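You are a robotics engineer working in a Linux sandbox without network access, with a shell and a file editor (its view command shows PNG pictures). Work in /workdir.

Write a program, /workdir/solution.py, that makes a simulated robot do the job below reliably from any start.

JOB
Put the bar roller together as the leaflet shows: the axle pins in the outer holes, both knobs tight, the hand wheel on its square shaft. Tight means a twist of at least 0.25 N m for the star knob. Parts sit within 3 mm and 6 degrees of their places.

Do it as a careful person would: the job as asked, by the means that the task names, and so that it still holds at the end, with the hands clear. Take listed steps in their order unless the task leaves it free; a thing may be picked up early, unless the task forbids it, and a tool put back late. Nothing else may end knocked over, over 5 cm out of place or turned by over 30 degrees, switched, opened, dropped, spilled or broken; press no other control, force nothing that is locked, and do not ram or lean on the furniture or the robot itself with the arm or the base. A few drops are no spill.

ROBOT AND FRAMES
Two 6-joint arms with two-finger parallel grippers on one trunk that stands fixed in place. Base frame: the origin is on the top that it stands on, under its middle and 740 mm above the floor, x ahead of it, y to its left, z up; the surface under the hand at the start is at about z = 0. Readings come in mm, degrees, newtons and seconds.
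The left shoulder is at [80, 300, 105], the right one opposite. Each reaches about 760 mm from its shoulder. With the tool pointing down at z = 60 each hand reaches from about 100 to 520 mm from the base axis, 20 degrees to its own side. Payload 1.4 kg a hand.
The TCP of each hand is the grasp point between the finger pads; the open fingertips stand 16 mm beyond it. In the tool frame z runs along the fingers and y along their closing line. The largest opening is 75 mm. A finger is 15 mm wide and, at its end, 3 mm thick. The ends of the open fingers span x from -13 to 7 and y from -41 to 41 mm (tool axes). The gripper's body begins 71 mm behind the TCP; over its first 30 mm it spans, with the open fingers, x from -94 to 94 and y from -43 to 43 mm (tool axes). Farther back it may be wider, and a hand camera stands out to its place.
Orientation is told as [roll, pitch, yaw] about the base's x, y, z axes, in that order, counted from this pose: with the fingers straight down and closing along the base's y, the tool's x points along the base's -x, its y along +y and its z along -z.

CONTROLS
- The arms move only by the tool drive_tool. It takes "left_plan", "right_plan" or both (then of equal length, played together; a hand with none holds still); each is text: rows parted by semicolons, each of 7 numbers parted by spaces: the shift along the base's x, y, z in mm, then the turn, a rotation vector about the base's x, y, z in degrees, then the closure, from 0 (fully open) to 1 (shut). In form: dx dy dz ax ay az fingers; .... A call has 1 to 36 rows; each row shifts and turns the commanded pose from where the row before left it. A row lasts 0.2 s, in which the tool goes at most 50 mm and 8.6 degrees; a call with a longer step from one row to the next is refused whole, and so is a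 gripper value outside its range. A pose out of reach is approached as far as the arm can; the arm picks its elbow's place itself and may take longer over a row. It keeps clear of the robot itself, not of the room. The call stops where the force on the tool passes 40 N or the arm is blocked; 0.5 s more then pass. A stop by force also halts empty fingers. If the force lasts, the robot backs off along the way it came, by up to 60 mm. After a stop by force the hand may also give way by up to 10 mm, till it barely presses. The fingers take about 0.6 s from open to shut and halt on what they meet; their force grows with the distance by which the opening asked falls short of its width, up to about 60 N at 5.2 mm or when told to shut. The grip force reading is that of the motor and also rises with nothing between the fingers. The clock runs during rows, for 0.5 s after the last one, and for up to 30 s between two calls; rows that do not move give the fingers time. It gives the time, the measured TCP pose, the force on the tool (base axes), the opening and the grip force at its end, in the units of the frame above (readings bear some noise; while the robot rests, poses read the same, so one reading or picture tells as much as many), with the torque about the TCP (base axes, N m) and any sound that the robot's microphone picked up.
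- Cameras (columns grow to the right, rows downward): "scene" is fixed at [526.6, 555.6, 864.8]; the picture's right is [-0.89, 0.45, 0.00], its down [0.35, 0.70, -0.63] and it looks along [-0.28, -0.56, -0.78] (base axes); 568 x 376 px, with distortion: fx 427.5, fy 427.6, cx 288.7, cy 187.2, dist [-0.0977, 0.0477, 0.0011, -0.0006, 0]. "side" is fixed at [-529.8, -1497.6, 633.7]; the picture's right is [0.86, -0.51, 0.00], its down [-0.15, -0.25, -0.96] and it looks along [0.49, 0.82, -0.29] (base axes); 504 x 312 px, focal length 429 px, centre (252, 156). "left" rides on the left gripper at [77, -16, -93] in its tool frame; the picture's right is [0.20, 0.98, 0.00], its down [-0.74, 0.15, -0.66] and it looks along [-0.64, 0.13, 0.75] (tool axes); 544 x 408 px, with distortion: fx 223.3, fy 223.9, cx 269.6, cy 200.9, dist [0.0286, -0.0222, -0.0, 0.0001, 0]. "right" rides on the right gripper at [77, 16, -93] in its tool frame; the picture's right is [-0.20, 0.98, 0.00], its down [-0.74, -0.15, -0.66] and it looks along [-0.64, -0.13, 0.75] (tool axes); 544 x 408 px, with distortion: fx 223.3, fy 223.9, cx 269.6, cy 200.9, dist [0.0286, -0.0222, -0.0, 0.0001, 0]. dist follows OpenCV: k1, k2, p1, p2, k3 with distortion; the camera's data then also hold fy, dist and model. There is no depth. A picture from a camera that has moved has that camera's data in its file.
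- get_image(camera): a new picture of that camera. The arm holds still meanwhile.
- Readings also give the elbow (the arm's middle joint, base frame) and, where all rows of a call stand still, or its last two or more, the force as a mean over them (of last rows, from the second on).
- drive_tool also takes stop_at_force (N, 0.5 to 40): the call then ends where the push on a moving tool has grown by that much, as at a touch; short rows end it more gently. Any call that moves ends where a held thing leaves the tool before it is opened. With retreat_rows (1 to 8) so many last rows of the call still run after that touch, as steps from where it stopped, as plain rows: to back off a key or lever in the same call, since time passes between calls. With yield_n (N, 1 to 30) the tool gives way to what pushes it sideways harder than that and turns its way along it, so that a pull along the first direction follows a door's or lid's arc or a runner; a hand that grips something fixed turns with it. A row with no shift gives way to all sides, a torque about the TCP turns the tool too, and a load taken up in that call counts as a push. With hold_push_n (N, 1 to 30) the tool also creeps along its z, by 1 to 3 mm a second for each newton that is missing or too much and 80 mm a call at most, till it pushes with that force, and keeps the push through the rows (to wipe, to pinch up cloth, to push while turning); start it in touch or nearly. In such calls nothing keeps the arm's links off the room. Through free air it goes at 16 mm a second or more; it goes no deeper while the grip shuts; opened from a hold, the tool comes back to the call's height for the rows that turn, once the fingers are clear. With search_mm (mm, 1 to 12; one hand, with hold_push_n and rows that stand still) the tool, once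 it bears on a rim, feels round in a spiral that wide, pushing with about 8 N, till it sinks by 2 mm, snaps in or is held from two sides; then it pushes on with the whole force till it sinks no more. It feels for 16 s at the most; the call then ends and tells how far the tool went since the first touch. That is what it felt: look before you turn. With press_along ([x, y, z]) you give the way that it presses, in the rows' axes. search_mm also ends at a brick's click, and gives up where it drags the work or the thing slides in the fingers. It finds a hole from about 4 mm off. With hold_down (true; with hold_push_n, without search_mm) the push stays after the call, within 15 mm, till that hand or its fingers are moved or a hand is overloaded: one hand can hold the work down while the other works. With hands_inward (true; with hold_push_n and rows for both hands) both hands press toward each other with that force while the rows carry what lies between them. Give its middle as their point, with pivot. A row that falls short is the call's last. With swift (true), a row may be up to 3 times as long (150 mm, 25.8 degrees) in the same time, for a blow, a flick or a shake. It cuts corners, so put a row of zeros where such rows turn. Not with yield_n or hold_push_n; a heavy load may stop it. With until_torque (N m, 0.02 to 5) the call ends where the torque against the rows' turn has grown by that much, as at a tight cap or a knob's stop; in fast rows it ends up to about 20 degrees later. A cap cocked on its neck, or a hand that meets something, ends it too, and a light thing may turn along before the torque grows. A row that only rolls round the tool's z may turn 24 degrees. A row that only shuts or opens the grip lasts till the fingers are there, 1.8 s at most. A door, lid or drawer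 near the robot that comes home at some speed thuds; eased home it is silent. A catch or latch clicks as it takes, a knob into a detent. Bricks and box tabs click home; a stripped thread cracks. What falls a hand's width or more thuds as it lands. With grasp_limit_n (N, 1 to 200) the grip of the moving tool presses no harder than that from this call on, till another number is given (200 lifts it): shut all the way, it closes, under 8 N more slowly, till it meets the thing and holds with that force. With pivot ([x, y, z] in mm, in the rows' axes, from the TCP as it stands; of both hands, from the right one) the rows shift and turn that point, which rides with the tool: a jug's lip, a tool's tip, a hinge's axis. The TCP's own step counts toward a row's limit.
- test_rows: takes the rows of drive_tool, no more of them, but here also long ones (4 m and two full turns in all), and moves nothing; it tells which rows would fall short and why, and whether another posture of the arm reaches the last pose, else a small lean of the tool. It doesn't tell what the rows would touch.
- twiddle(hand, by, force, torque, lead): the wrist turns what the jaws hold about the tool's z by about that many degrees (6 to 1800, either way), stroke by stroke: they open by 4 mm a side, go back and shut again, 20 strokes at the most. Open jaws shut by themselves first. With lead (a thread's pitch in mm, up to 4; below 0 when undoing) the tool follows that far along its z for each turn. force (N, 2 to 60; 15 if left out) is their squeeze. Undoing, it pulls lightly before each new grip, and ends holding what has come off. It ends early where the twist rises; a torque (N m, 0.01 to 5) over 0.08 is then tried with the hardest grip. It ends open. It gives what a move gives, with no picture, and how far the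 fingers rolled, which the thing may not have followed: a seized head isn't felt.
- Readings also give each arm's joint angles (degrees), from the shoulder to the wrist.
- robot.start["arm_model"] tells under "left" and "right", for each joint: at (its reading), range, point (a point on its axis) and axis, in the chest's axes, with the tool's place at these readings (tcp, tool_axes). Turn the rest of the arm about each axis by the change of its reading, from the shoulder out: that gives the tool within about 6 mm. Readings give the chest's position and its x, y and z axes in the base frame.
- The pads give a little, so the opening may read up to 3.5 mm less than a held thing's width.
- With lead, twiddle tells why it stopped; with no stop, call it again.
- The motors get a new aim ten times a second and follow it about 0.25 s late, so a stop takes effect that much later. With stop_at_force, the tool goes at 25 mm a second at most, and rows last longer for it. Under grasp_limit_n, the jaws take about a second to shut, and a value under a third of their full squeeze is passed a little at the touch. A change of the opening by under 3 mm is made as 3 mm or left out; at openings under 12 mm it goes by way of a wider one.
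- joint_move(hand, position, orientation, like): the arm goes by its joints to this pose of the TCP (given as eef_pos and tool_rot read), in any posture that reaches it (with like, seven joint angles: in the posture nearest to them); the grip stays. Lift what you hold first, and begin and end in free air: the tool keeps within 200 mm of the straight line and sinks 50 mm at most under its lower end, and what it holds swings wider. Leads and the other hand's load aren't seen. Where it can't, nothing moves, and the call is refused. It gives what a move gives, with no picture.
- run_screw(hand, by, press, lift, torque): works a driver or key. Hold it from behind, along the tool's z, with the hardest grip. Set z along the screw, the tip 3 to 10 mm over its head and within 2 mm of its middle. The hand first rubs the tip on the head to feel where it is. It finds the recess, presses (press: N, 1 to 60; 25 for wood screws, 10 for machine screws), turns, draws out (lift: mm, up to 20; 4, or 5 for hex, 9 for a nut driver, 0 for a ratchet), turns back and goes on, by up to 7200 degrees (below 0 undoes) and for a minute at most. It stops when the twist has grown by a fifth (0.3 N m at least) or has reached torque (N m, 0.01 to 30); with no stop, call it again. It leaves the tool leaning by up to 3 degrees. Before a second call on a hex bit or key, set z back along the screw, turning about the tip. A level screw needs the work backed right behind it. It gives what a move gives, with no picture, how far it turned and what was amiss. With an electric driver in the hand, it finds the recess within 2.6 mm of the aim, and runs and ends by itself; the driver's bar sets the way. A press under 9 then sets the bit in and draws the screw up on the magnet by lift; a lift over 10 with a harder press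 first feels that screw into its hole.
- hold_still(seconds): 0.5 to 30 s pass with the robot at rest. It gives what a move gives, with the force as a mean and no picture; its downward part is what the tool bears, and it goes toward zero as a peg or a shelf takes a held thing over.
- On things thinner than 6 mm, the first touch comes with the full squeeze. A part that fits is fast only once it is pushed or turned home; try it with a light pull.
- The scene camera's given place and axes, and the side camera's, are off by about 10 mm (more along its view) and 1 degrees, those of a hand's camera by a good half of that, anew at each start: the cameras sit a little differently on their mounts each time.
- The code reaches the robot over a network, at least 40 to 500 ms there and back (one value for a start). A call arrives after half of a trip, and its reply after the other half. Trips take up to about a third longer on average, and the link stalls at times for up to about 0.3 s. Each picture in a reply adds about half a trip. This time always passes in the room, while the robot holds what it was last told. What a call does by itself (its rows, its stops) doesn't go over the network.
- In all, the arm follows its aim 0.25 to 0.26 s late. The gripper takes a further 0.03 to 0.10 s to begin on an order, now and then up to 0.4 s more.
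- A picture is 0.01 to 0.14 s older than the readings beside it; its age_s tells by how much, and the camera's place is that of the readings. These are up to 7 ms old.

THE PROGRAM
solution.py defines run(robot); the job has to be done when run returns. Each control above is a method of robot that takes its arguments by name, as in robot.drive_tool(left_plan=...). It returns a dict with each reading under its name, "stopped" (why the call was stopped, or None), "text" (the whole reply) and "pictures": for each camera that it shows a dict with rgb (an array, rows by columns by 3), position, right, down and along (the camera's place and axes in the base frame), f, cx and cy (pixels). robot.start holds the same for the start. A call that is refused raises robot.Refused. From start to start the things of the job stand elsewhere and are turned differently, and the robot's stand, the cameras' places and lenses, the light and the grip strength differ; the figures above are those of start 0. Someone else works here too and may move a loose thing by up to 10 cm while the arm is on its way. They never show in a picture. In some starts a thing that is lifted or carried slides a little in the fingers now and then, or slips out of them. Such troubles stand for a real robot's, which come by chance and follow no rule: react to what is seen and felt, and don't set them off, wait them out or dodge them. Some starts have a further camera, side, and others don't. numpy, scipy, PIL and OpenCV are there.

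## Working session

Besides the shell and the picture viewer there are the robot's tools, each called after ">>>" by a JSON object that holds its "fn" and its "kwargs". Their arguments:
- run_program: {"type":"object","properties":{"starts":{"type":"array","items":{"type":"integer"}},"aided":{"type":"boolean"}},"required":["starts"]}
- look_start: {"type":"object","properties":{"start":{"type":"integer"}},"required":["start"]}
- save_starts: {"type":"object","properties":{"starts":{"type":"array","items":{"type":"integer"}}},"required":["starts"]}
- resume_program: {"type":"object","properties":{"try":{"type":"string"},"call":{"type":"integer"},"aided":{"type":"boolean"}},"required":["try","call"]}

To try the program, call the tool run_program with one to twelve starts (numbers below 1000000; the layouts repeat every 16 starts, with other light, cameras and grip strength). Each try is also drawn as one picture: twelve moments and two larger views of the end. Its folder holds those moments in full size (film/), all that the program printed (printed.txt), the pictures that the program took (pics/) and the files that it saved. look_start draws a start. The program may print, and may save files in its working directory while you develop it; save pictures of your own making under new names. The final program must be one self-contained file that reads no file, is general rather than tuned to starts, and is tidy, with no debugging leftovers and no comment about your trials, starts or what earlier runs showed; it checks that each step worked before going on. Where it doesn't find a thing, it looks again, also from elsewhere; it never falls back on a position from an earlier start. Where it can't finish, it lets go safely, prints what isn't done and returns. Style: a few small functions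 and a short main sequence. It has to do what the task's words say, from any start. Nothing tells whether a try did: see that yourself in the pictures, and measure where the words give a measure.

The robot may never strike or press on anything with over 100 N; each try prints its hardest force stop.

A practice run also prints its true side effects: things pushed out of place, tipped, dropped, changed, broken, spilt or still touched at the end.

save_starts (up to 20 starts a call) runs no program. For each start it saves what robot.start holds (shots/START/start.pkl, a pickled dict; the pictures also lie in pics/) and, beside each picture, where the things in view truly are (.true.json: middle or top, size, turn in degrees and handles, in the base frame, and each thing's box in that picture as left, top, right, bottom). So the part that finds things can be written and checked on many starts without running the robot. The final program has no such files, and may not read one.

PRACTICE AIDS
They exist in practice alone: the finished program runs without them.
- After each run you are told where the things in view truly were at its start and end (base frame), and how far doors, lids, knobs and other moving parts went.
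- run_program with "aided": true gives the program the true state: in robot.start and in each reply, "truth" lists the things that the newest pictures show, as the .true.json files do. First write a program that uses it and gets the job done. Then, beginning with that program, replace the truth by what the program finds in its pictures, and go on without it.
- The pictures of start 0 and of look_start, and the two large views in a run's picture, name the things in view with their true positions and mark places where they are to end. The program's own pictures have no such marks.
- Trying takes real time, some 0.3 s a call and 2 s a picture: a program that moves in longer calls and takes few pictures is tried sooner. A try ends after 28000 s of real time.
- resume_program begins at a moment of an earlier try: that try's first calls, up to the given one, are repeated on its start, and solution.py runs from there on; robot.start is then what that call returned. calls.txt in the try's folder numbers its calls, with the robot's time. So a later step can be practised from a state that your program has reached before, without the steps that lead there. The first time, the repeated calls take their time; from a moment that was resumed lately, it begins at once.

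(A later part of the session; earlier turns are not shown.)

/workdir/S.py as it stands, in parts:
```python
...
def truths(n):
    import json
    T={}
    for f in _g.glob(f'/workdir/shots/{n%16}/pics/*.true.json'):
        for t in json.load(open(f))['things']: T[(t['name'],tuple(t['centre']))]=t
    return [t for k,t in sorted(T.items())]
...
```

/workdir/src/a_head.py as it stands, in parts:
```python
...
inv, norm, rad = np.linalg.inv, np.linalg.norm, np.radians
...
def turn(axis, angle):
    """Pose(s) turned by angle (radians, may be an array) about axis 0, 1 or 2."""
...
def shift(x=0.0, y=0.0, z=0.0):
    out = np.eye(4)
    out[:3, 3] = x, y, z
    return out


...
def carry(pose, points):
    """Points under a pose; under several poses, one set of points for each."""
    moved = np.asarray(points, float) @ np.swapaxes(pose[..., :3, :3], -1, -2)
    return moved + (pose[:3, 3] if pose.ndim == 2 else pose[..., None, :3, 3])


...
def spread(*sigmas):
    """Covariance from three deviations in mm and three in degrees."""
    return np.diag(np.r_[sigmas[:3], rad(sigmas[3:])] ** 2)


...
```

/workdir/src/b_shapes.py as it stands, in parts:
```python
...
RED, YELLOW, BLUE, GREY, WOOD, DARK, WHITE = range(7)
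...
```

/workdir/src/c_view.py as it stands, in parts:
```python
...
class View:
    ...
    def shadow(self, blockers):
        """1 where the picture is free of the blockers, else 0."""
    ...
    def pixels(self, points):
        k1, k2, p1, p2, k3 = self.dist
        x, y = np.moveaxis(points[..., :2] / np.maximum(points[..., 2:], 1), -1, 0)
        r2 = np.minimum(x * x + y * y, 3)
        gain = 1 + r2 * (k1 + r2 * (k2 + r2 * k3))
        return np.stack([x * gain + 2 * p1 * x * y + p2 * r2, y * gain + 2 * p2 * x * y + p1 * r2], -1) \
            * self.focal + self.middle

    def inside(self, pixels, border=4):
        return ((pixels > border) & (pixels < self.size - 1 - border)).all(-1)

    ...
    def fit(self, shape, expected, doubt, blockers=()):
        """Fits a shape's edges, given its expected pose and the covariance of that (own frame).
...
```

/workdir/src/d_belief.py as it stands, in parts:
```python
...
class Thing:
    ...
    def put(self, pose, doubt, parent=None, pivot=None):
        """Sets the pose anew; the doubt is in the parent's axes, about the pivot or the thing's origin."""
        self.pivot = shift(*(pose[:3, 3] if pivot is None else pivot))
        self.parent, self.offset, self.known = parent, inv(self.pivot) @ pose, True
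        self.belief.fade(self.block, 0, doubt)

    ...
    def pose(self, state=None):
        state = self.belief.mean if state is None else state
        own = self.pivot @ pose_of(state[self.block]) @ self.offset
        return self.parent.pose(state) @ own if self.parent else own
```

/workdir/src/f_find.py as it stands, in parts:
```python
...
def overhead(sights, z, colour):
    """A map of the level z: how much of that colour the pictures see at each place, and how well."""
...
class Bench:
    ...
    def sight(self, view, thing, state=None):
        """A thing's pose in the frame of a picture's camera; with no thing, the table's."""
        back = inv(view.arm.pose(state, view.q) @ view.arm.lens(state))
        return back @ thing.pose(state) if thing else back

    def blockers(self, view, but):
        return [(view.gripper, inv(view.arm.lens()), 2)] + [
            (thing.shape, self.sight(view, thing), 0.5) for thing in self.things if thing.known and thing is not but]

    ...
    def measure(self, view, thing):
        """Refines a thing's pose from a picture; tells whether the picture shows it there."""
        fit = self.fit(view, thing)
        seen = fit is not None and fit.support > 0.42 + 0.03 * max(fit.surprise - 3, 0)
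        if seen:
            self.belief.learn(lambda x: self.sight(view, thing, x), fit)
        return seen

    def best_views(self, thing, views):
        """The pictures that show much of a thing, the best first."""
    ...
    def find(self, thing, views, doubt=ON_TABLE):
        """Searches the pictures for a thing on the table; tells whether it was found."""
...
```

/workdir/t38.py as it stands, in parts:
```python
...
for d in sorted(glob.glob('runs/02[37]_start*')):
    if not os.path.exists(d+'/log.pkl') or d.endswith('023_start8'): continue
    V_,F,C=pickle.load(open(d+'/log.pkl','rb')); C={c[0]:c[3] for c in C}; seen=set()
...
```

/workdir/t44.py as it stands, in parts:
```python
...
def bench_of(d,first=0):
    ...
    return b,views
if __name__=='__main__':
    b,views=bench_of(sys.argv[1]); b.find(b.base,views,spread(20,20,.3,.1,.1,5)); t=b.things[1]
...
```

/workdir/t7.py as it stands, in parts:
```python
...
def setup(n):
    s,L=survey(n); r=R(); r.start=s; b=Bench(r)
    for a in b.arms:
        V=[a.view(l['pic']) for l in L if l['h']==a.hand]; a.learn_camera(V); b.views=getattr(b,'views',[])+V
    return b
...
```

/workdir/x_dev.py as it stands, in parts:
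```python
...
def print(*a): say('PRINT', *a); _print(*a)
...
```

View /workdir/v/m.png

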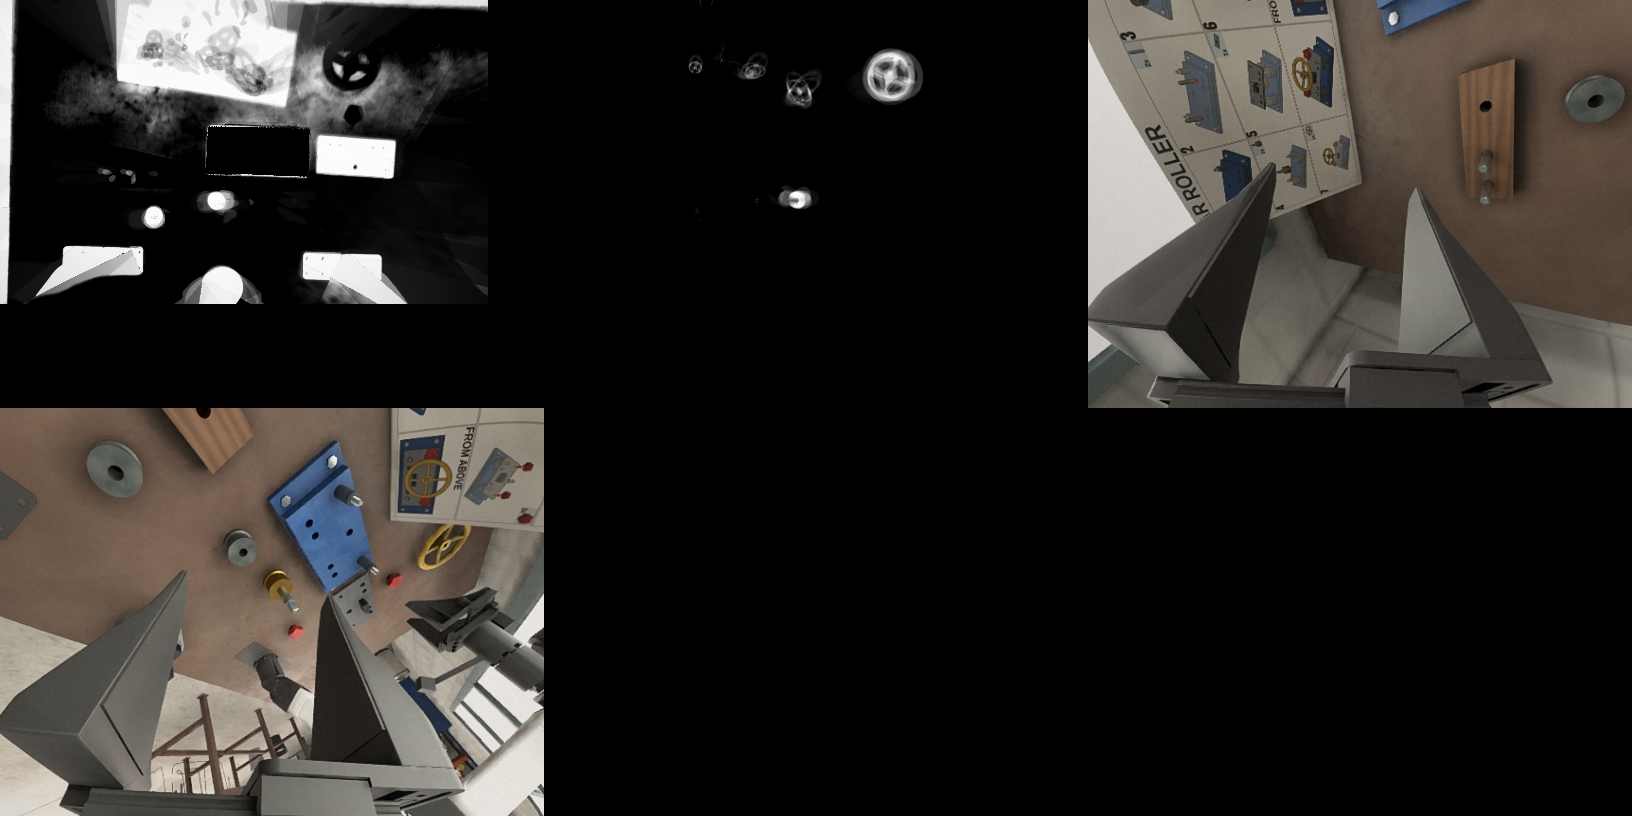

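```bash
cd /workdir; cat > t45.py <<'E'
# caches per-survey colour maps for the leaflet
from t44 import *
import t7,glob,S
out={}
def get(name):
    if name.isdigit(): b=t7.setup(int(name)); return b,b.views,int(name)
    b,v=bench_of(name); return b,v,int(name.split('start')[1])
NAMES_=[str(n) for n in range(16)]+[d[5:] for d in sorted(glob.glob('runs/02[137]_start*')) if os.path.exists(d+'/log.pkl') and not d.endswith(('023_start6','023_start12'))]
if __name__=='__main__':
  for name in NAMES_[int(sys.argv[1])::2]:
    b,views,n=get(name); b.find(b.base,views,spread(20,20,.3,.1,.1,5)); t=b.things[1]
    sights=[(v,np.float32(b.sight(v,None)),v.shadow(b.blockers(v,t))) for v in views]
    x=[x for x in truths(n) if x['name']=='leaflet'][0]; p=shift(*x['centre'][:2])@turn(2,rad(x['yaw']+90))@shift(-96)
    t.put(p,spread(10,10,.1,.1,.1,2)); ver=[b.measure(v,t) for v in b.best_views(t,views)[:6]]; sup=[b.fit(v,t).support for v in b.best_views(t,views)[:4]]
    rows=[]
    for v in views:
        tone=v.tone()-v.arm.table_tone; P=b.sight(v,t); bl=b.blockers(v,t); r=[]
        for pts in ([(x,y,2+x*1.74) for x in (3,8,14) for y in range(-200,201,10)],[(x,y,0) for x in (-6,-12) for y in range(-200,201,10)]):
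            s=carry(P,pts); px=v.pixels(s); ok=v.inside(px)&(s[:,2]>20); ok[ok]=v.shadow(bl)[px[ok,1].astype(int),px[ok,0].astype(int)]>0
            r.append(tone[px[ok,1].astype(int),px[ok,0].astype(int)])
        if min(map(len,r))>20: rows.append([np.median(a[:,2]-a[:,1]) for a in r]+[np.median(r[0][:,0])-np.median(r[1][:,0])]+[np.median(a[:,0]) for a in r])
    rows=np.array(rows); print(name,ver,np.round(sup,2),'chroma leaf/table, dbright, bright leaf/table: med',np.median(rows,0),'min',rows.min(0)[[0,2]],'table',views[0].arm.table_tone,flush=True)
    pickle.dump((t.pose(),overhead(sights,4,WHITE),overhead(sights,44,YELLOW)),open(f'v/leaf_{name}.pkl','wb'))
E
(python3 t45.py 0 > v/l0.txt & python3 t45.py 1 > v/l1.txt; wait); cat v/l0.txt v/l1.txt | sed 's/chroma leaf.*med//'
```

```text
0 [1, 1, 1, 1, 1, 1] [0.98 0.99 0.98 0.94]  [ 0.18  0.01  0.65  0.32 -0.3 ] min [0.15 0.25] table [ 4.43  0.15 -0.07]
2 [1, 1, 1, 1, 1, 1] [0.99 0.98 0.99 0.94]  [ 0.19  0.03  0.89  0.56 -0.29] min [0.18 0.28] table [ 4.31  0.13 -0.1 ]
4 [1, 1, 1, 1, 1, 1] [0.97 0.96 0.93 0.95]  [ 0.17  0.03  0.78  0.57 -0.24] min [0.16 0.2 ] table [ 4.26  0.16 -0.12]
6 [1, 1, 1, 1, 1, 1] [0.95 0.95 0.98 0.94]  [ 0.18  0.07  0.73  0.32 -0.27] min [0.14 0.1 ] table [ 4.37  0.19 -0.14]
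8 [1, 1, 1, 1, 1, 1] [0.91 0.98 0.98 0.99]  [ 0.17  0.04  0.78  0.51 -0.25] min [0.16 0.3 ] table [ 4.38  0.16 -0.08]
10 [1, 1, 1, 1, 1, 1] [0.94 0.98 0.97 0.99]  [ 0.17  0.05  0.43  0.24 -0.17] min [ 0.15 -0.05] table [ 4.6   0.14 -0.09]
12 [1, 1, 1, 1, 1, 1] [0.93 0.94 0.96 0.89]  [ 0.17  0.05  0.52  0.22 -0.26] min [0.16 0.32] table [ 4.52  0.19 -0.11]
14 [1, 1, 1, 1, 1, 1] [0.99 0.99 0.97 0.94]  [ 0.16 -0.01  0.88  0.55 -0.18] min [0.13 0.47] table [ 4.2   0.14 -0.11]
021_start1 [1, 1, 1, 1, 1, 1] [0.97 0.92 0.89 0.98]  [ 0.15  0.04  0.5   0.22 -0.24] min [ 0.14 -0.09] table [ 4.66  0.14 -0.2 ]
021_start5 [1, 1, 1, 1, 1, 1] [0.91 0.96 0.87 0.93]  [ 0.19 -0.    0.87  0.49 -0.27] min [0.18 0.16] table [ 4.26  0.1  -0.07]
023_start0 [1, 1, 1, 1, 1, 1] [0.98 0.99 0.97 0.94]  [ 0.18  0.03  0.65  0.31 -0.3 ] min [0.15 0.29] table [ 4.43  0.15 -0.07]
023_start10 [1, 1, 1, 1, 1, 1] [0.95 0.98 0.98 0.99]  [ 0.16  0.05  0.41  0.21 -0.14] min [ 0.15 -0.04] table [ 4.61  0.14 -0.09]
023_start2 [1, 1, 1, 1, 1, 1] [0.99 0.99 0.98 0.97]  [ 0.2   0.03  0.85  0.56 -0.3 ] min [0.18 0.34] table [ 4.31  0.13 -0.1 ]
023_start4 [1, 1, 1, 1, 1, 1] [0.97 0.95 0.91 0.93]  [ 0.17  0.03  0.82  0.55 -0.3 ] min [0.16 0.18] table [ 4.23  0.15 -0.12]
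023_start8 [1, 1, 1, 1, 1, 1] [0.89 0.97 0.97 0.99]  [ 0.17  0.03  0.79  0.51 -0.28] min [0.16 0.33] table [ 4.41  0.16 -0.08]
027_start20 [1, 1, 1, 1, 1, 1] [0.96 0.92 0.92 0.93]  [ 0.12  0.01  0.78  0.67 -0.15] min [0.09 0.51] table [ 4.27  0.16 -0.17]
027_start24 [1, 1, 1, 1, 1, 1] [0.91 0.97 0.99 0.99]  [ 0.19  0.07  0.44  0.31 -0.15] min [ 0.17 -0.12] table [ 4.73  0.11 -0.07]
027_start30 [1, 1, 1, 1, 1, 1] [1.   1.   0.98 0.98]  [ 0.14  0.02  0.76  0.48 -0.23] min [0.11 0.49] table [ 4.27  0.17 -0.16]
1 [1, 1, 1, 1, 1, 1] [0.96 0.92 0.9  0.99]  [ 0.14  0.05  0.51  0.22 -0.25] min [ 0.14 -0.13] table [ 4.64  0.14 -0.2 ]
3 [1, 1, 1, 1, 1, 1] [0.99 0.99 0.96 0.99]  [ 0.17  0.03  0.81  0.51 -0.26] min [0.16 0.56] table [ 4.28  0.14 -0.08]
5 [1, 1, 1, 1, 1, 1] [0.9  0.96 0.89 0.93]  [ 0.19 -0.    0.87  0.5  -0.32] min [0.18 0.18] table [ 4.28  0.09 -0.07]
7 [1, 1, 1, 1, 1, 1] [0.98 0.98 0.94 0.98]  [ 0.18  0.1   0.45  0.13 -0.31] min [ 0.16 -0.14] table [ 4.57  0.09 -0.08]
9 [1, 1, 1, 1, 1, 1] [0.98 1.   0.97 0.98]  [ 0.2   0.05  0.68  0.36 -0.36] min [0.18 0.15] table [ 4.42  0.12 -0.07]
11 [1, 1, 1, 1, 1, 1] [0.96 0.98 0.97 0.96]  [ 0.17  0.13  0.47  0.12 -0.37] min [0.15 0.16] table [ 4.62  0.17 -0.13]
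13 [1, 1, 1, 1, 1, 1] [0.98 0.99 0.97 0.98]  [ 0.17  0.01  0.78  0.5  -0.29] min [0.16 0.28] table [ 4.44  0.17 -0.15]
15 [1, 1, 1, 1, 1, 1] [0.99 0.98 0.97 0.99]  [ 0.17  0.05  0.74  0.44 -0.27] min [0.17 0.25] table [ 4.34  0.13 -0.1 ]
021_start13 [1, 1, 1, 1, 1, 1] [0.98 0.99 0.96 0.98]  [ 0.17  0.01  0.75  0.5  -0.29] min [0.16 0.2 ] table [ 4.42  0.17 -0.15]
021_start8 [1, 1, 1, 1, 1, 1] [0.89 0.98 0.98 0.99]  [ 0.17  0.03  0.79  0.49 -0.28] min [0.16 0.32] table [ 4.41  0.16 -0.08]
023_start1 [1, 1, 1, 1, 1, 1] [0.97 0.93 0.91 0.99]  [ 0.15  0.04  0.49  0.23 -0.25] min [ 0.14 -0.11] table [ 4.65  0.14 -0.2 ]
023_start11 [1, 1, 1, 1, 1, 1] [0.96 0.97 0.98 0.98]  [ 0.17  0.13  0.5   0.15 -0.33] min [0.14 0.23] table [ 4.62  0.17 -0.13]
023_start3 [1, 1, 1, 1, 1, 1] [1.   0.99 0.96 0.98]  [ 0.17  0.02  0.81  0.52 -0.24] min [0.16 0.56] table [ 4.3   0.14 -0.08]
023_start7 [1, 1, 1, 1, 1, 1] [0.98 0.99 0.94 0.98]  [ 0.18  0.1   0.47  0.12 -0.28] min [ 0.16 -0.15] table [ 4.59  0.09 -0.08]
023_start9 [1, 1, 1, 1, 1, 1] [0.99 0.99 0.98 0.98]  [ 0.2   0.05  0.69  0.36 -0.35] min [0.18 0.1 ] table [ 4.42  0.12 -0.07]
027_start22 [1, 1, 1, 1, 1, 1] [1.   0.97 0.94 1.  ]  [ 0.16  0.01  0.85  0.63 -0.14] min [0.15 0.14] table [ 4.3   0.11 -0.1 ]
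027_start28 [1, 1, 1, 1, 1, 1] [0.98 0.95 0.93 0.95]  [ 0.19  0.07  0.42  0.17 -0.29] min [0.18 0.15] table [ 4.55  0.19 -0.16]
027_start31 [1, 1, 1, 1, 1, 1] [0.99 0.99 0.98 0.96]  [ 0.2   0.02  0.76  0.44 -0.32] min [0.19 0.24] table [ 4.18  0.15 -0.12]
```

```bash
cd /workdir && ls && wc -l src/*.py && cat src/f_find.py
```

```text
S.py
V.py
__pycache__
ba0.pkl
ba0.py
build.py
bun.py
cal0.pkl
cal0.py
cam.py
cov.py
devlib.py
dims.py
edge.py
exp.py
kfit.py
kin.py
lg.sh
mk.sh
mont.py
o1
o2
old
oracle2.pkl
oracle_q.pkl
p1.py
p2.py
p3.py
pics
pm.py
runs
shots
shots.py
solution.py
src
start0
sub.py
t1.py
t10.py
t11.py
t12.py
t13.py
t14.py
t15.py
t16.py
t17.py
t18.py
t19.py
t2.py
t20.py
t21.py
t22.py
t23.py
t24.py
t25.py
t26.py
t27.py
t28.py
t29.py
t3.py
t30.py
t31.py
t32.py
t33.py
t34.py
t35.py
t36.py
t37.py
t38.py
t39.py
t4.py
t40.py
t41.py
t42.py
t43.py
t44.py
t45.py
t5.py
t6.py
t7.py
t8.py
t9.py
tr.sh
v
x_ck.py
x_dev.py
x_exp.py
x_fr.py
x_orc.py
x_survey.py
  154 src/a_head.py
  194 src/b_shapes.py
  156 src/c_view.py
   65 src/d_belief.py
  177 src/e_arm.py
  137 src/f_find.py
  122 src/g_room.py
  135 src/h_plan.py
  348 src/i_work.py
   27 src/z_main.py
 1515 total

# ---------------------------------------------------------------- finding things

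CELL = 2.5
GRID = np.stack(np.meshgrid(np.arange(-40, 720, CELL), np.arange(-660, 560, CELL), 0, indexing="ij"),
                -1)[:, :, 0].astype(np.float32)
ON_TABLE = spread(5, 5, 0.1, 0.1, 0.1, 5)
ON_SIDE = turn(1, np.pi / 2)
ABSENT, UNCLEAR, SEEN = -1, 0, 1

# For each kind, the ways it may rest: the pose, the yaws to try, and the slices (height, colour)
# by which it is recognised.
RESTS = {
    "base": [(np.eye(4), range(0, 360, 5), [(24, BLUE)])],
    "leaflet": [(np.eye(4), range(-45, 46, 3), [(4, WHITE), (44, YELLOW)])],
    "block": [(np.eye(4), range(0, 360, 5), [(18, WOOD)])],
    "cover": [(np.eye(4), range(0, 360, 4), [(7, GREY)])],
    "wheel": [(np.eye(4), range(0, 90, 5), [(18, YELLOW)])],
    "knob": [(np.eye(4), range(0, 72, 12), [(18, RED)])],
    "idle roller": [(np.eye(4), [0], [(27, GREY)]), (shift(-15, 0, 22) @ ON_SIDE, range(0, 180, 12), [(22, GREY)])],
    "drive roller": [(np.eye(4), [0], [(27, YELLOW), (70, GREY)]),
                     (shift(-30, 0, 22) @ ON_SIDE, range(0, 360, 8), [(22, YELLOW), (22, GREY)])],
    "pin": [(shift(-34, 0, 6) @ ON_SIDE, range(0, 180, 6), [(6, GREY)])],
}


def overhead(sights, z, colour):
    """A map of the level z: how much of that colour the pictures see at each place, and how well."""
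    total = weight = 0
    for view, back, free in sights:
        spots = (GRID + np.float32([0, 0, z])) @ back[:3, :3].T + back[:3, 3]
        pixels, reach = view.pixels(spots), np.sqrt((spots * spots).sum(2))
        steep = np.clip((-back[:3, 2] @ back[:3, 3] - z) / reach - 0.3, 0, 1)
        seen = lookup(free, pixels) * steep * (300 / reach) ** 2 * (spots[..., 2] > 0.5 * reach)
        total, weight = total + seen * lookup(view.colours[colour], pixels) / 255, weight + seen
    return total / (weight + 0.02)


def stencil(shape, rest, z, colour):
    """Weights that sum a map to 1 where it shows the shape's slice, and to 0 where it is even."""
    size = int((np.abs(carry(rest, shape.skin)[:, :2]).max() * 1.15 + 15) / CELL)
    span = np.arange(-size, size + 1) * CELL
    points = carry(inv(rest), np.stack(np.meshgrid(span, span, z, indexing="ij"), -1)[:, :, 0])
    inner = shape.holds(points, 0.5, colour)
    outer = shape.holds(points, 12, colour) & ~shape.holds(points, 3)
    if colour == DARK:
        outer = inner = np.zeros_like(inner)
        for r, _, at in shape.holes:
            gap = norm(points[..., :2] - at, axis=2) - r
            inner, outer = inner | (gap < -1), outer | (np.abs(gap - 6) < 3)
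    return np.float32(inner / inner.sum() - outer / outer.sum())


def candidates(kind, sights, count):
    """The best few poses of a thing by its colours, best first, each with its score."""
    shape, found = SHAPES[kind], []
    for rest, yaws, slices in RESTS[kind]:
        if shape.holes and lean_of(rest) < 1:
            slices = slices + [(shape.holes[0][1], DARK)]
        pairs = [(overhead(sights, z, colour), stencil(shape, rest, z, colour)) for z, colour in slices]
        size = len(pairs[0][1])
        for yaw in yaws:
            spin = cv2.getRotationMatrix2D((size // 2, size // 2), yaw, 1)
            score = np.mean([cv2.filter2D(level, -1, cv2.warpAffine(weights, spin, (size, size)))
                             for level, weights in pairs], 0)
            for _ in range(count):
                _, best, _, (j, i) = cv2.minMaxLoc(score)
                found.append((best, shift(*GRID[i, j]) @ turn(2, rad(yaw)) @ rest))
                cv2.circle(score, (j, i), 12, 0, -1)
    kept = []
    for score, pose in sorted(found, key=lambda f: -f[0]):
        if all(norm(step_of(inv(other) @ pose) * [1, 1, 1, 20, 20, 20]) > 30 for _, other in kept):
            kept.append((score, pose))
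    return kept[:count]


class Bench:
    """The two arms and the things before them."""

    def __init__(self, robot):
        self.belief = Belief()
        self.arms = [Arm(robot, self.belief, hand) for hand in ("left", "right")]
        self.things = [Thing(self.belief, kind) for kind in (
            "base", "leaflet", "wheel", "cover", "block", "drive roller", "knob", "knob",
            "idle roller", "idle roller", "pin", "pin")]
        self.base, self.surveys = self.things[0], 0

    def all(self, kind):
        return [thing for thing in self.things if thing.kind == kind]

    def sight(self, view, thing, state=None):
        """A thing's pose in the frame of a picture's camera; with no thing, the table's."""
        back = inv(view.arm.pose(state, view.q) @ view.arm.lens(state))
        return back @ thing.pose(state) if thing else back

    def blockers(self, view, but):
        return [(view.gripper, inv(view.arm.lens()), 2)] + [
            (thing.shape, self.sight(view, thing), 0.5) for thing in self.things if thing.known and thing is not but]

    def fit(self, view, thing):
        view.arm.note(view.q)
        doubt = self.belief.doubt(lambda x: self.sight(view, thing, x))
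        return view.fit(thing.shape, self.sight(view, thing), doubt, self.blockers(view, thing))

    def measure(self, view, thing):
        """Refines a thing's pose from a picture; tells whether the picture shows it there."""
        fit = self.fit(view, thing)
        if fit is None:
            return UNCLEAR
        support = fit.support - 0.03 * max(fit.surprise - 3, 0)
        if support < 0.42:
            return ABSENT if support < 0.3 or fit.surprise > 3 else UNCLEAR
        self.belief.learn(lambda x: self.sight(view, thing, x), fit)
        return SEEN

    def best_views(self, thing, views):
        """The pictures that show much of a thing, the best first."""
        worth = []
        for view in views:
            pose = self.sight(view, thing)
            share = len(view.samples(thing.shape, pose, self.blockers(view, thing))[0]) / len(thing.shape.edges)
            worth.append(share / norm(pose[:3, 3]) if share > 0.15 else 0)
        return [views[k] for k in np.argsort(worth)[::-1] if worth[k]]

    def find(self, thing, views, doubt=ON_TABLE):
        """Searches the pictures for a thing on the table; tells whether it was found."""
        thing.known, ranking = False, []
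        sights = [(v, np.float32(self.sight(v, None)), v.shadow(self.blockers(v, thing))) for v in views]
        for score, pose in candidates(thing.kind, sights, 5):
            thing.put(pose, doubt)
            fits = [self.fit(view, thing) for view in self.best_views(thing, views)[:3]]
            ranking.append((score, np.mean([fit.support if fit else 0 for fit in fits] or [0]), pose))
        score, support, pose = max(ranking, key=lambda r: r[0] + r[1])
        thing.put(pose, doubt)
        thing.known = SEEN in [self.measure(view, thing) for view in self.best_views(thing, views)[:12]]
        return thing.known
```

```bash
cd /workdir && cat src/c_view.py && cat t45.py && cat t44.py
```

```text
# ---------------------------------------------------------------- pictures

class View:
    """One picture with its lens. Poses given to its methods are in the camera's frame.

    A blocker is a shape that may hide things, its pose, and the margin to leave round it.
    """

    def __init__(self, picture):
        self.arm = self.q = self.gripper = None
        self.rgb = np.asarray(picture["rgb"])
        self.size = np.array(self.rgb.shape[1::-1])
        self.focal = np.array([picture["f"], picture.get("fy", picture["f"])])
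        self.middle = np.array([picture["cx"], picture["cy"]])
        self.dist = np.array(picture.get("dist", np.zeros(5)), float)
        self.told = shift(*picture["position"])
        axes = np.array([picture["right"], picture["down"], picture["along"]]).T
        self.told[:3, :3] = Rotation.from_matrix(axes).as_matrix()

    @cached_property
    def light(self):
        return cv2.GaussianBlur((self.rgb.astype(np.float32) / 255) ** 2.2, (0, 0), 0.6)

    @cached_property
    def grain(self):
        """Strength and doubled angle of the edge at each pixel, as a 2-vector."""
        tone = np.log(cv2.GaussianBlur(self.light, (0, 0), 0.8) + 0.01)
        tone = 2.5 * tone - 1.5 * tone.mean(2, keepdims=True)
        gy, gx = np.gradient(tone, axis=(0, 1))
        doubled = np.dstack([(gx * gx - gy * gy).mean(2), (2 * gx * gy).mean(2)])
        return doubled / ((gx * gx + gy * gy).mean(2, keepdims=True) + 0.06 ** 2)

    def tone(self):
        """Log brightness, and the log ratios of red and of blue to green."""
        r, g, b = np.moveaxis(np.log(cv2.GaussianBlur(self.rgb.astype(np.float32), (0, 0), 1) + 4), 2, 0)
        return np.dstack([(r + g + b) / 3, r - g, b - g])

    @cached_property
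    def colours(self):
        """How much (0 to 255) each pixel is of each colour, judged against the table's tone in this camera."""
        bright, red, blue = np.moveaxis(self.tone() - self.arm.table_tone, 2, 0)
        over = lambda value, low, high: np.clip((value - low) / (high - low), 0, 1)
        grey = over(blue - red, 0.1, 0.2) * over(blue - red, 0.75, 0.55)
        dark = over(cv2.morphologyEx(bright, cv2.MORPH_BLACKHAT, np.ones((25, 25))), 0.3, 0.7)
        wood = over(red - blue, 0.05, 0.15) * over(red - blue, 0.55, 0.4)
        return np.uint8(255 * np.array([over(red + 0.4 * blue, 0.2, 0.4), over(-blue - red, 0.15, 0.35),
                                        over(blue - red, 0.5, 0.75), grey, wood, dark, over(blue - red, 0.05, 0.13)]))

    def shadow(self, blockers):
        """1 where the picture is free of the blockers, else 0."""
        free = np.ones(self.rgb.shape[:2], np.uint8)
        for shape, pose, _ in blockers:
            for corners, _, _ in shape.solids:
                spots = carry(pose, corners)
                if (spots[:, 2] > 5).sum() > 2:
                    cv2.fillConvexPoly(free, cv2.convexHull(self.pixels(spots[spots[:, 2] > 5]).astype(np.int32)), 0)
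        return cv2.erode(free, np.ones((5, 5))).astype(np.float32)

    def pixels(self, points):
        k1, k2, p1, p2, k3 = self.dist
        x, y = np.moveaxis(points[..., :2] / np.maximum(points[..., 2:], 1), -1, 0)
        r2 = np.minimum(x * x + y * y, 3)
        gain = 1 + r2 * (k1 + r2 * (k2 + r2 * k3))
        return np.stack([x * gain + 2 * p1 * x * y + p2 * r2, y * gain + 2 * p2 * x * y + p1 * r2], -1) \
            * self.focal + self.middle

    def inside(self, pixels, border=4):
        return ((pixels > border) & (pixels < self.size - 1 - border)).all(-1)

    def samples(self, shape, pose, blockers):
        """The shape's edge samples in sight: points, pixels, normals, and for holes which side is out."""
        points, tangents, kind = shape.outline(inv(pose)[:3, 3])
        spots = carry(pose, points)
        seen = self.inside(self.pixels(spots)) & (spots[:, 2] > 20)
        for other, place, grow in blockers:
            seen[seen] = ~other.hides(carry(inv(place), spots[seen]), inv(place)[:3, 3], grow)
        points, tangents, pixels = points[seen], tangents[seen], self.pixels(spots[seen])
        along = unit(self.pixels(carry(pose, points + 0.1 * tangents)) - pixels)
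        normals = np.c_[along[:, 1], -along[:, 0]]
        outward = self.pixels(carry(pose, points + 0.1 * np.cross(tangents, Z))) - pixels
        return points, pixels, normals, np.sign((outward * normals).sum(1)) * (kind[seen] == HOLE)

    def steps(self, pixels, normals, outward, reach):
        """Offsets and strengths of the steps in colour met along each normal."""
        s = np.arange(-reach - 3, reach + 3.1, 0.5)
        profile = 0
        for k in (-1, 0, 1):
            grid = (pixels + k * normals[:, ::-1] * [1, -1])[:, None] + s[:, None] * normals[:, None]
            profile = profile + lookup(self.light, grid, cv2.BORDER_REPLICATE) / 3
        slope = gaussian_filter1d(profile, 1.2, axis=1, order=1, mode="nearest")
        chroma = slope - slope.sum(2, keepdims=True) * profile / (profile.sum(2, keepdims=True) + 1e-4)
        step = np.where(outward[:, None], slope.mean(2) * outward[:, None],
                        np.hypot(slope.mean(2), 1.5 * norm(chroma, axis=2)))
        before, top, after = step[:, :-2], step[:, 1:-1], step[:, 2:]
        peak = (top > before) & (top >= after) & (np.abs(s[1:-1]) <= reach)
        offsets = s[1:-1] + 0.25 * (before - after) / np.minimum(before - 2 * top + after, -1e-9)
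        contrast = top / (profile.mean(2)[:, 1:-1] + 0.004) ** 0.6 / np.clip(4 * np.median(profile), 0.16, 1) ** 0.4
        return offsets, np.where(peak, np.clip((contrast - 0.008) / 0.03, 0, 1) + np.clip(contrast, 0, 0.3), 0)

    def rough(self, points, normals, pose, doubt):
        """Of the poses that the doubt allows, the one that lays most samples along edges."""
        points, (nx, ny) = points[::len(points) // 100 + 1], normals[::len(points) // 100 + 1].T
        doubled = np.c_[nx * nx - ny * ny, 2 * nx * ny]
        moves = slopes(lambda d: self.pixels(carry(pose @ pose_of(d), points)).ravel(), np.zeros(6))[1]
        metric, prior = moves.T @ moves / len(points), inv(doubt)
        scatter = np.sqrt(np.trace(metric @ doubt))
        tries, scope = np.zeros((1, 6)), 2 * doubt
        for blur in (6, 4, 3, 2, 1.3):
            if blur > scatter:
                continue
            count = 1000 if len(tries) > 1 else int(np.clip(100 * scatter ** 2 / blur, 500, 8000))
            tries = np.r_[tries, tries[dice.integers(len(tries), size=count)]
                          + dice.normal(size=(count, 6)) @ np.linalg.cholesky(scope).T]
            turned = points @ Rotation.from_rotvec(tries[:, 3:]).as_matrix().transpose(0, 2, 1)
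            grain = lookup(cv2.GaussianBlur(self.grain, (0, 0), blur) * np.hypot(1, blur / 1.5),
                           self.pixels(carry(pose, turned + tries[:, None, :3])))
            score = (grain * doubled).sum(2).mean(1) - 0.006 * ((tries @ prior) * tries).sum(1)
            tries, scope = tries[np.argsort(-score)[:25]], inv(prior + metric / (0.7 * blur) ** 2)
        return pose @ pose_of(tries[0])

    def fit(self, shape, expected, doubt, blockers=()):
        """Fits a shape's edges, given its expected pose and the covariance of that (own frame).

        Returns a Fit, or None if too little of the shape is in sight.
        """
        prior, pose = inv(doubt), expected
        for reach, widths in ((0, ()), (5, (2.5, 1.8, 1.3, 1)), (3, (1.2, 0.8, 0.6, 0.6))):
            points, pixels, normals, outward = self.samples(shape, pose, blockers)
            if len(points) < 12:
                return None
            if not reach:
                pose = self.rough(points, normals, pose, doubt)
                continue
            offsets, strength = self.steps(pixels, normals, outward, reach)
            across = lambda p: ((self.pixels(carry(p, points)) - pixels) * normals).sum(1)
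            jacobian = slopes(lambda d: across(pose @ pose_of(d)), np.zeros(6))[1]
            for width in np.repeat(widths, 2):
                miss = offsets - across(pose)[:, None]
                pull = strength * np.exp(-0.5 * (miss / width) ** 2)
                weight, miss = np.minimum(pull.max(1), 1), miss[np.arange(len(points)), pull.argmax(1)]
                information = jacobian.T @ (weight[:, None] * jacobian)
                gradient = jacobian.T @ (weight * miss) - prior @ step_of(inv(expected) @ pose)
                pose = pose @ pose_of(np.linalg.solve(information + prior, gradient))
        away = step_of(inv(expected) @ pose)
        return Fit(pose, information, prior @ away, np.sqrt(away @ prior @ away), weight.mean(), len(points))


# A fitted pose, the picture's information on it and pull away from the expected pose, how many
# deviations lie between the two, the share of edge samples that agree, and their number.
Fit = namedtuple("Fit", "pose information pull surprise support count")


def lookup(image, pixels, border=cv2.BORDER_CONSTANT):
    return cv2.remap(image, np.clip(pixels, -99, 9999).astype(np.float32), None, cv2.INTER_LINEAR, borderMode=border)

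# caches per-survey colour maps for the leaflet
from t44 import *
import t7,glob,S
out={}
def get(name):
    if name.isdigit(): b=t7.setup(int(name)); return b,b.views,int(name)
    b,v=bench_of(name); return b,v,int(name.split('start')[1])
NAMES_=[str(n) for n in range(16)]+[d[5:] for d in sorted(glob.glob('runs/02[137]_start*')) if os.path.exists(d+'/log.pkl') and not d.endswith(('023_start6','023_start12'))]
if __name__=='__main__':
  for name in NAMES_[int(sys.argv[1])::2]:
    b,views,n=get(name); b.find(b.base,views,spread(20,20,.3,.1,.1,5)); t=b.things[1]
    sights=[(v,np.float32(b.sight(v,None)),v.shadow(b.blockers(v,t))) for v in views]
    x=[x for x in truths(n) if x['name']=='leaflet'][0]; p=shift(*x['centre'][:2])@turn(2,rad(x['yaw']+90))@shift(-96)
    t.put(p,spread(10,10,.1,.1,.1,2)); ver=[b.measure(v,t) for v in b.best_views(t,views)[:6]]; sup=[b.fit(v,t).support for v in b.best_views(t,views)[:4]]
    rows=[]
    for v in views:
        tone=v.tone()-v.arm.table_tone; P=b.sight(v,t); bl=b.blockers(v,t); r=[]
        for pts in ([(x,y,2+x*1.74) for x in (3,8,14) for y in range(-200,201,10)],[(x,y,0) for x in (-6,-12) for y in range(-200,201,10)]):
            s=carry(P,pts); px=v.pixels(s); ok=v.inside(px)&(s[:,2]>20); ok[ok]=v.shadow(bl)[px[ok,1].astype(int),px[ok,0].astype(int)]>0
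            r.append(tone[px[ok,1].astype(int),px[ok,0].astype(int)])
        if min(map(len,r))>20: rows.append([np.median(a[:,2]-a[:,1]) for a in r]+[np.median(r[0][:,0])-np.median(r[1][:,0])]+[np.median(a[:,0]) for a in r])
    rows=np.array(rows); print(name,ver,np.round(sup,2),'chroma leaf/table, dbright, bright leaf/table: med',np.median(rows,0),'min',rows.min(0)[[0,2]],'table',views[0].arm.table_tone,flush=True)
    pickle.dump((t.pose(),overhead(sights,4,WHITE),overhead(sights,44,YELLOW)),open(f'v/leaf_{name}.pkl','wb'))
from V import *
import S,time
class R: pass
def bench_of(d,first=0):
    T=Try(d); r=R(); n0=int(d.split('start')[1]); r.start=pickle.load(open(f'shots/{n0%16}/start.pkl','rb'))
    ns=sorted(T.views); ns=[n for n in ns if n>first][:18]; b=Bench(r); views=[]
    for arm in b.arms:
        vs=[]
        for n in ns:
            p,h,op,_=T.views[n]
            if h!=arm.hand: continue
            arm.reply={h+'_opening':op}; rd=[c[3] for c in T.calls if c[0]==n-1][0]
            if not vs:
                told=shift(*p['position']); told[:3,:3]=Rotation.from_matrix(np.array([p['right'],p['down'],p['along']]).T).as_matrix(); arm.mount=inv(readpose(rd,h))@told
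            v=arm.view({**p,'rgb':cv2.imread(T.file[n])[:,:,::-1]}); v.n=n; vs.append(v)
        arm.learn_camera(vs); views+=vs
    return b,views
if __name__=='__main__':
    b,views=bench_of(sys.argv[1]); b.find(b.base,views,spread(20,20,.3,.1,.1,5)); t=b.things[1]
    sights=[(v,np.float32(b.sight(v,None)),v.shadow(b.blockers(v,t))) for v in views]
    for s,p in candidates('leaflet',sights,5):
        t.put(p,ON_TABLE); print('%.2f'%s,step_of(p)*D6,[(v.n,round(b.fit(v,t).support,2)) for v in b.best_views(t,views)[:3]])
    print([a.table_tone for a in b.arms])
    m=[np.uint8(255*np.clip(overhead(sights,z,c),0,1))[::-1,::-1] for z,c in ((4,WHITE),(44,YELLOW))]
    mont([cv2.cvtColor(x,cv2.COLOR_GRAY2BGR) for x in m]+[v.rgb[:,:,::-1].copy() for v in views if v.n in (10,16,28,34)],3)
```

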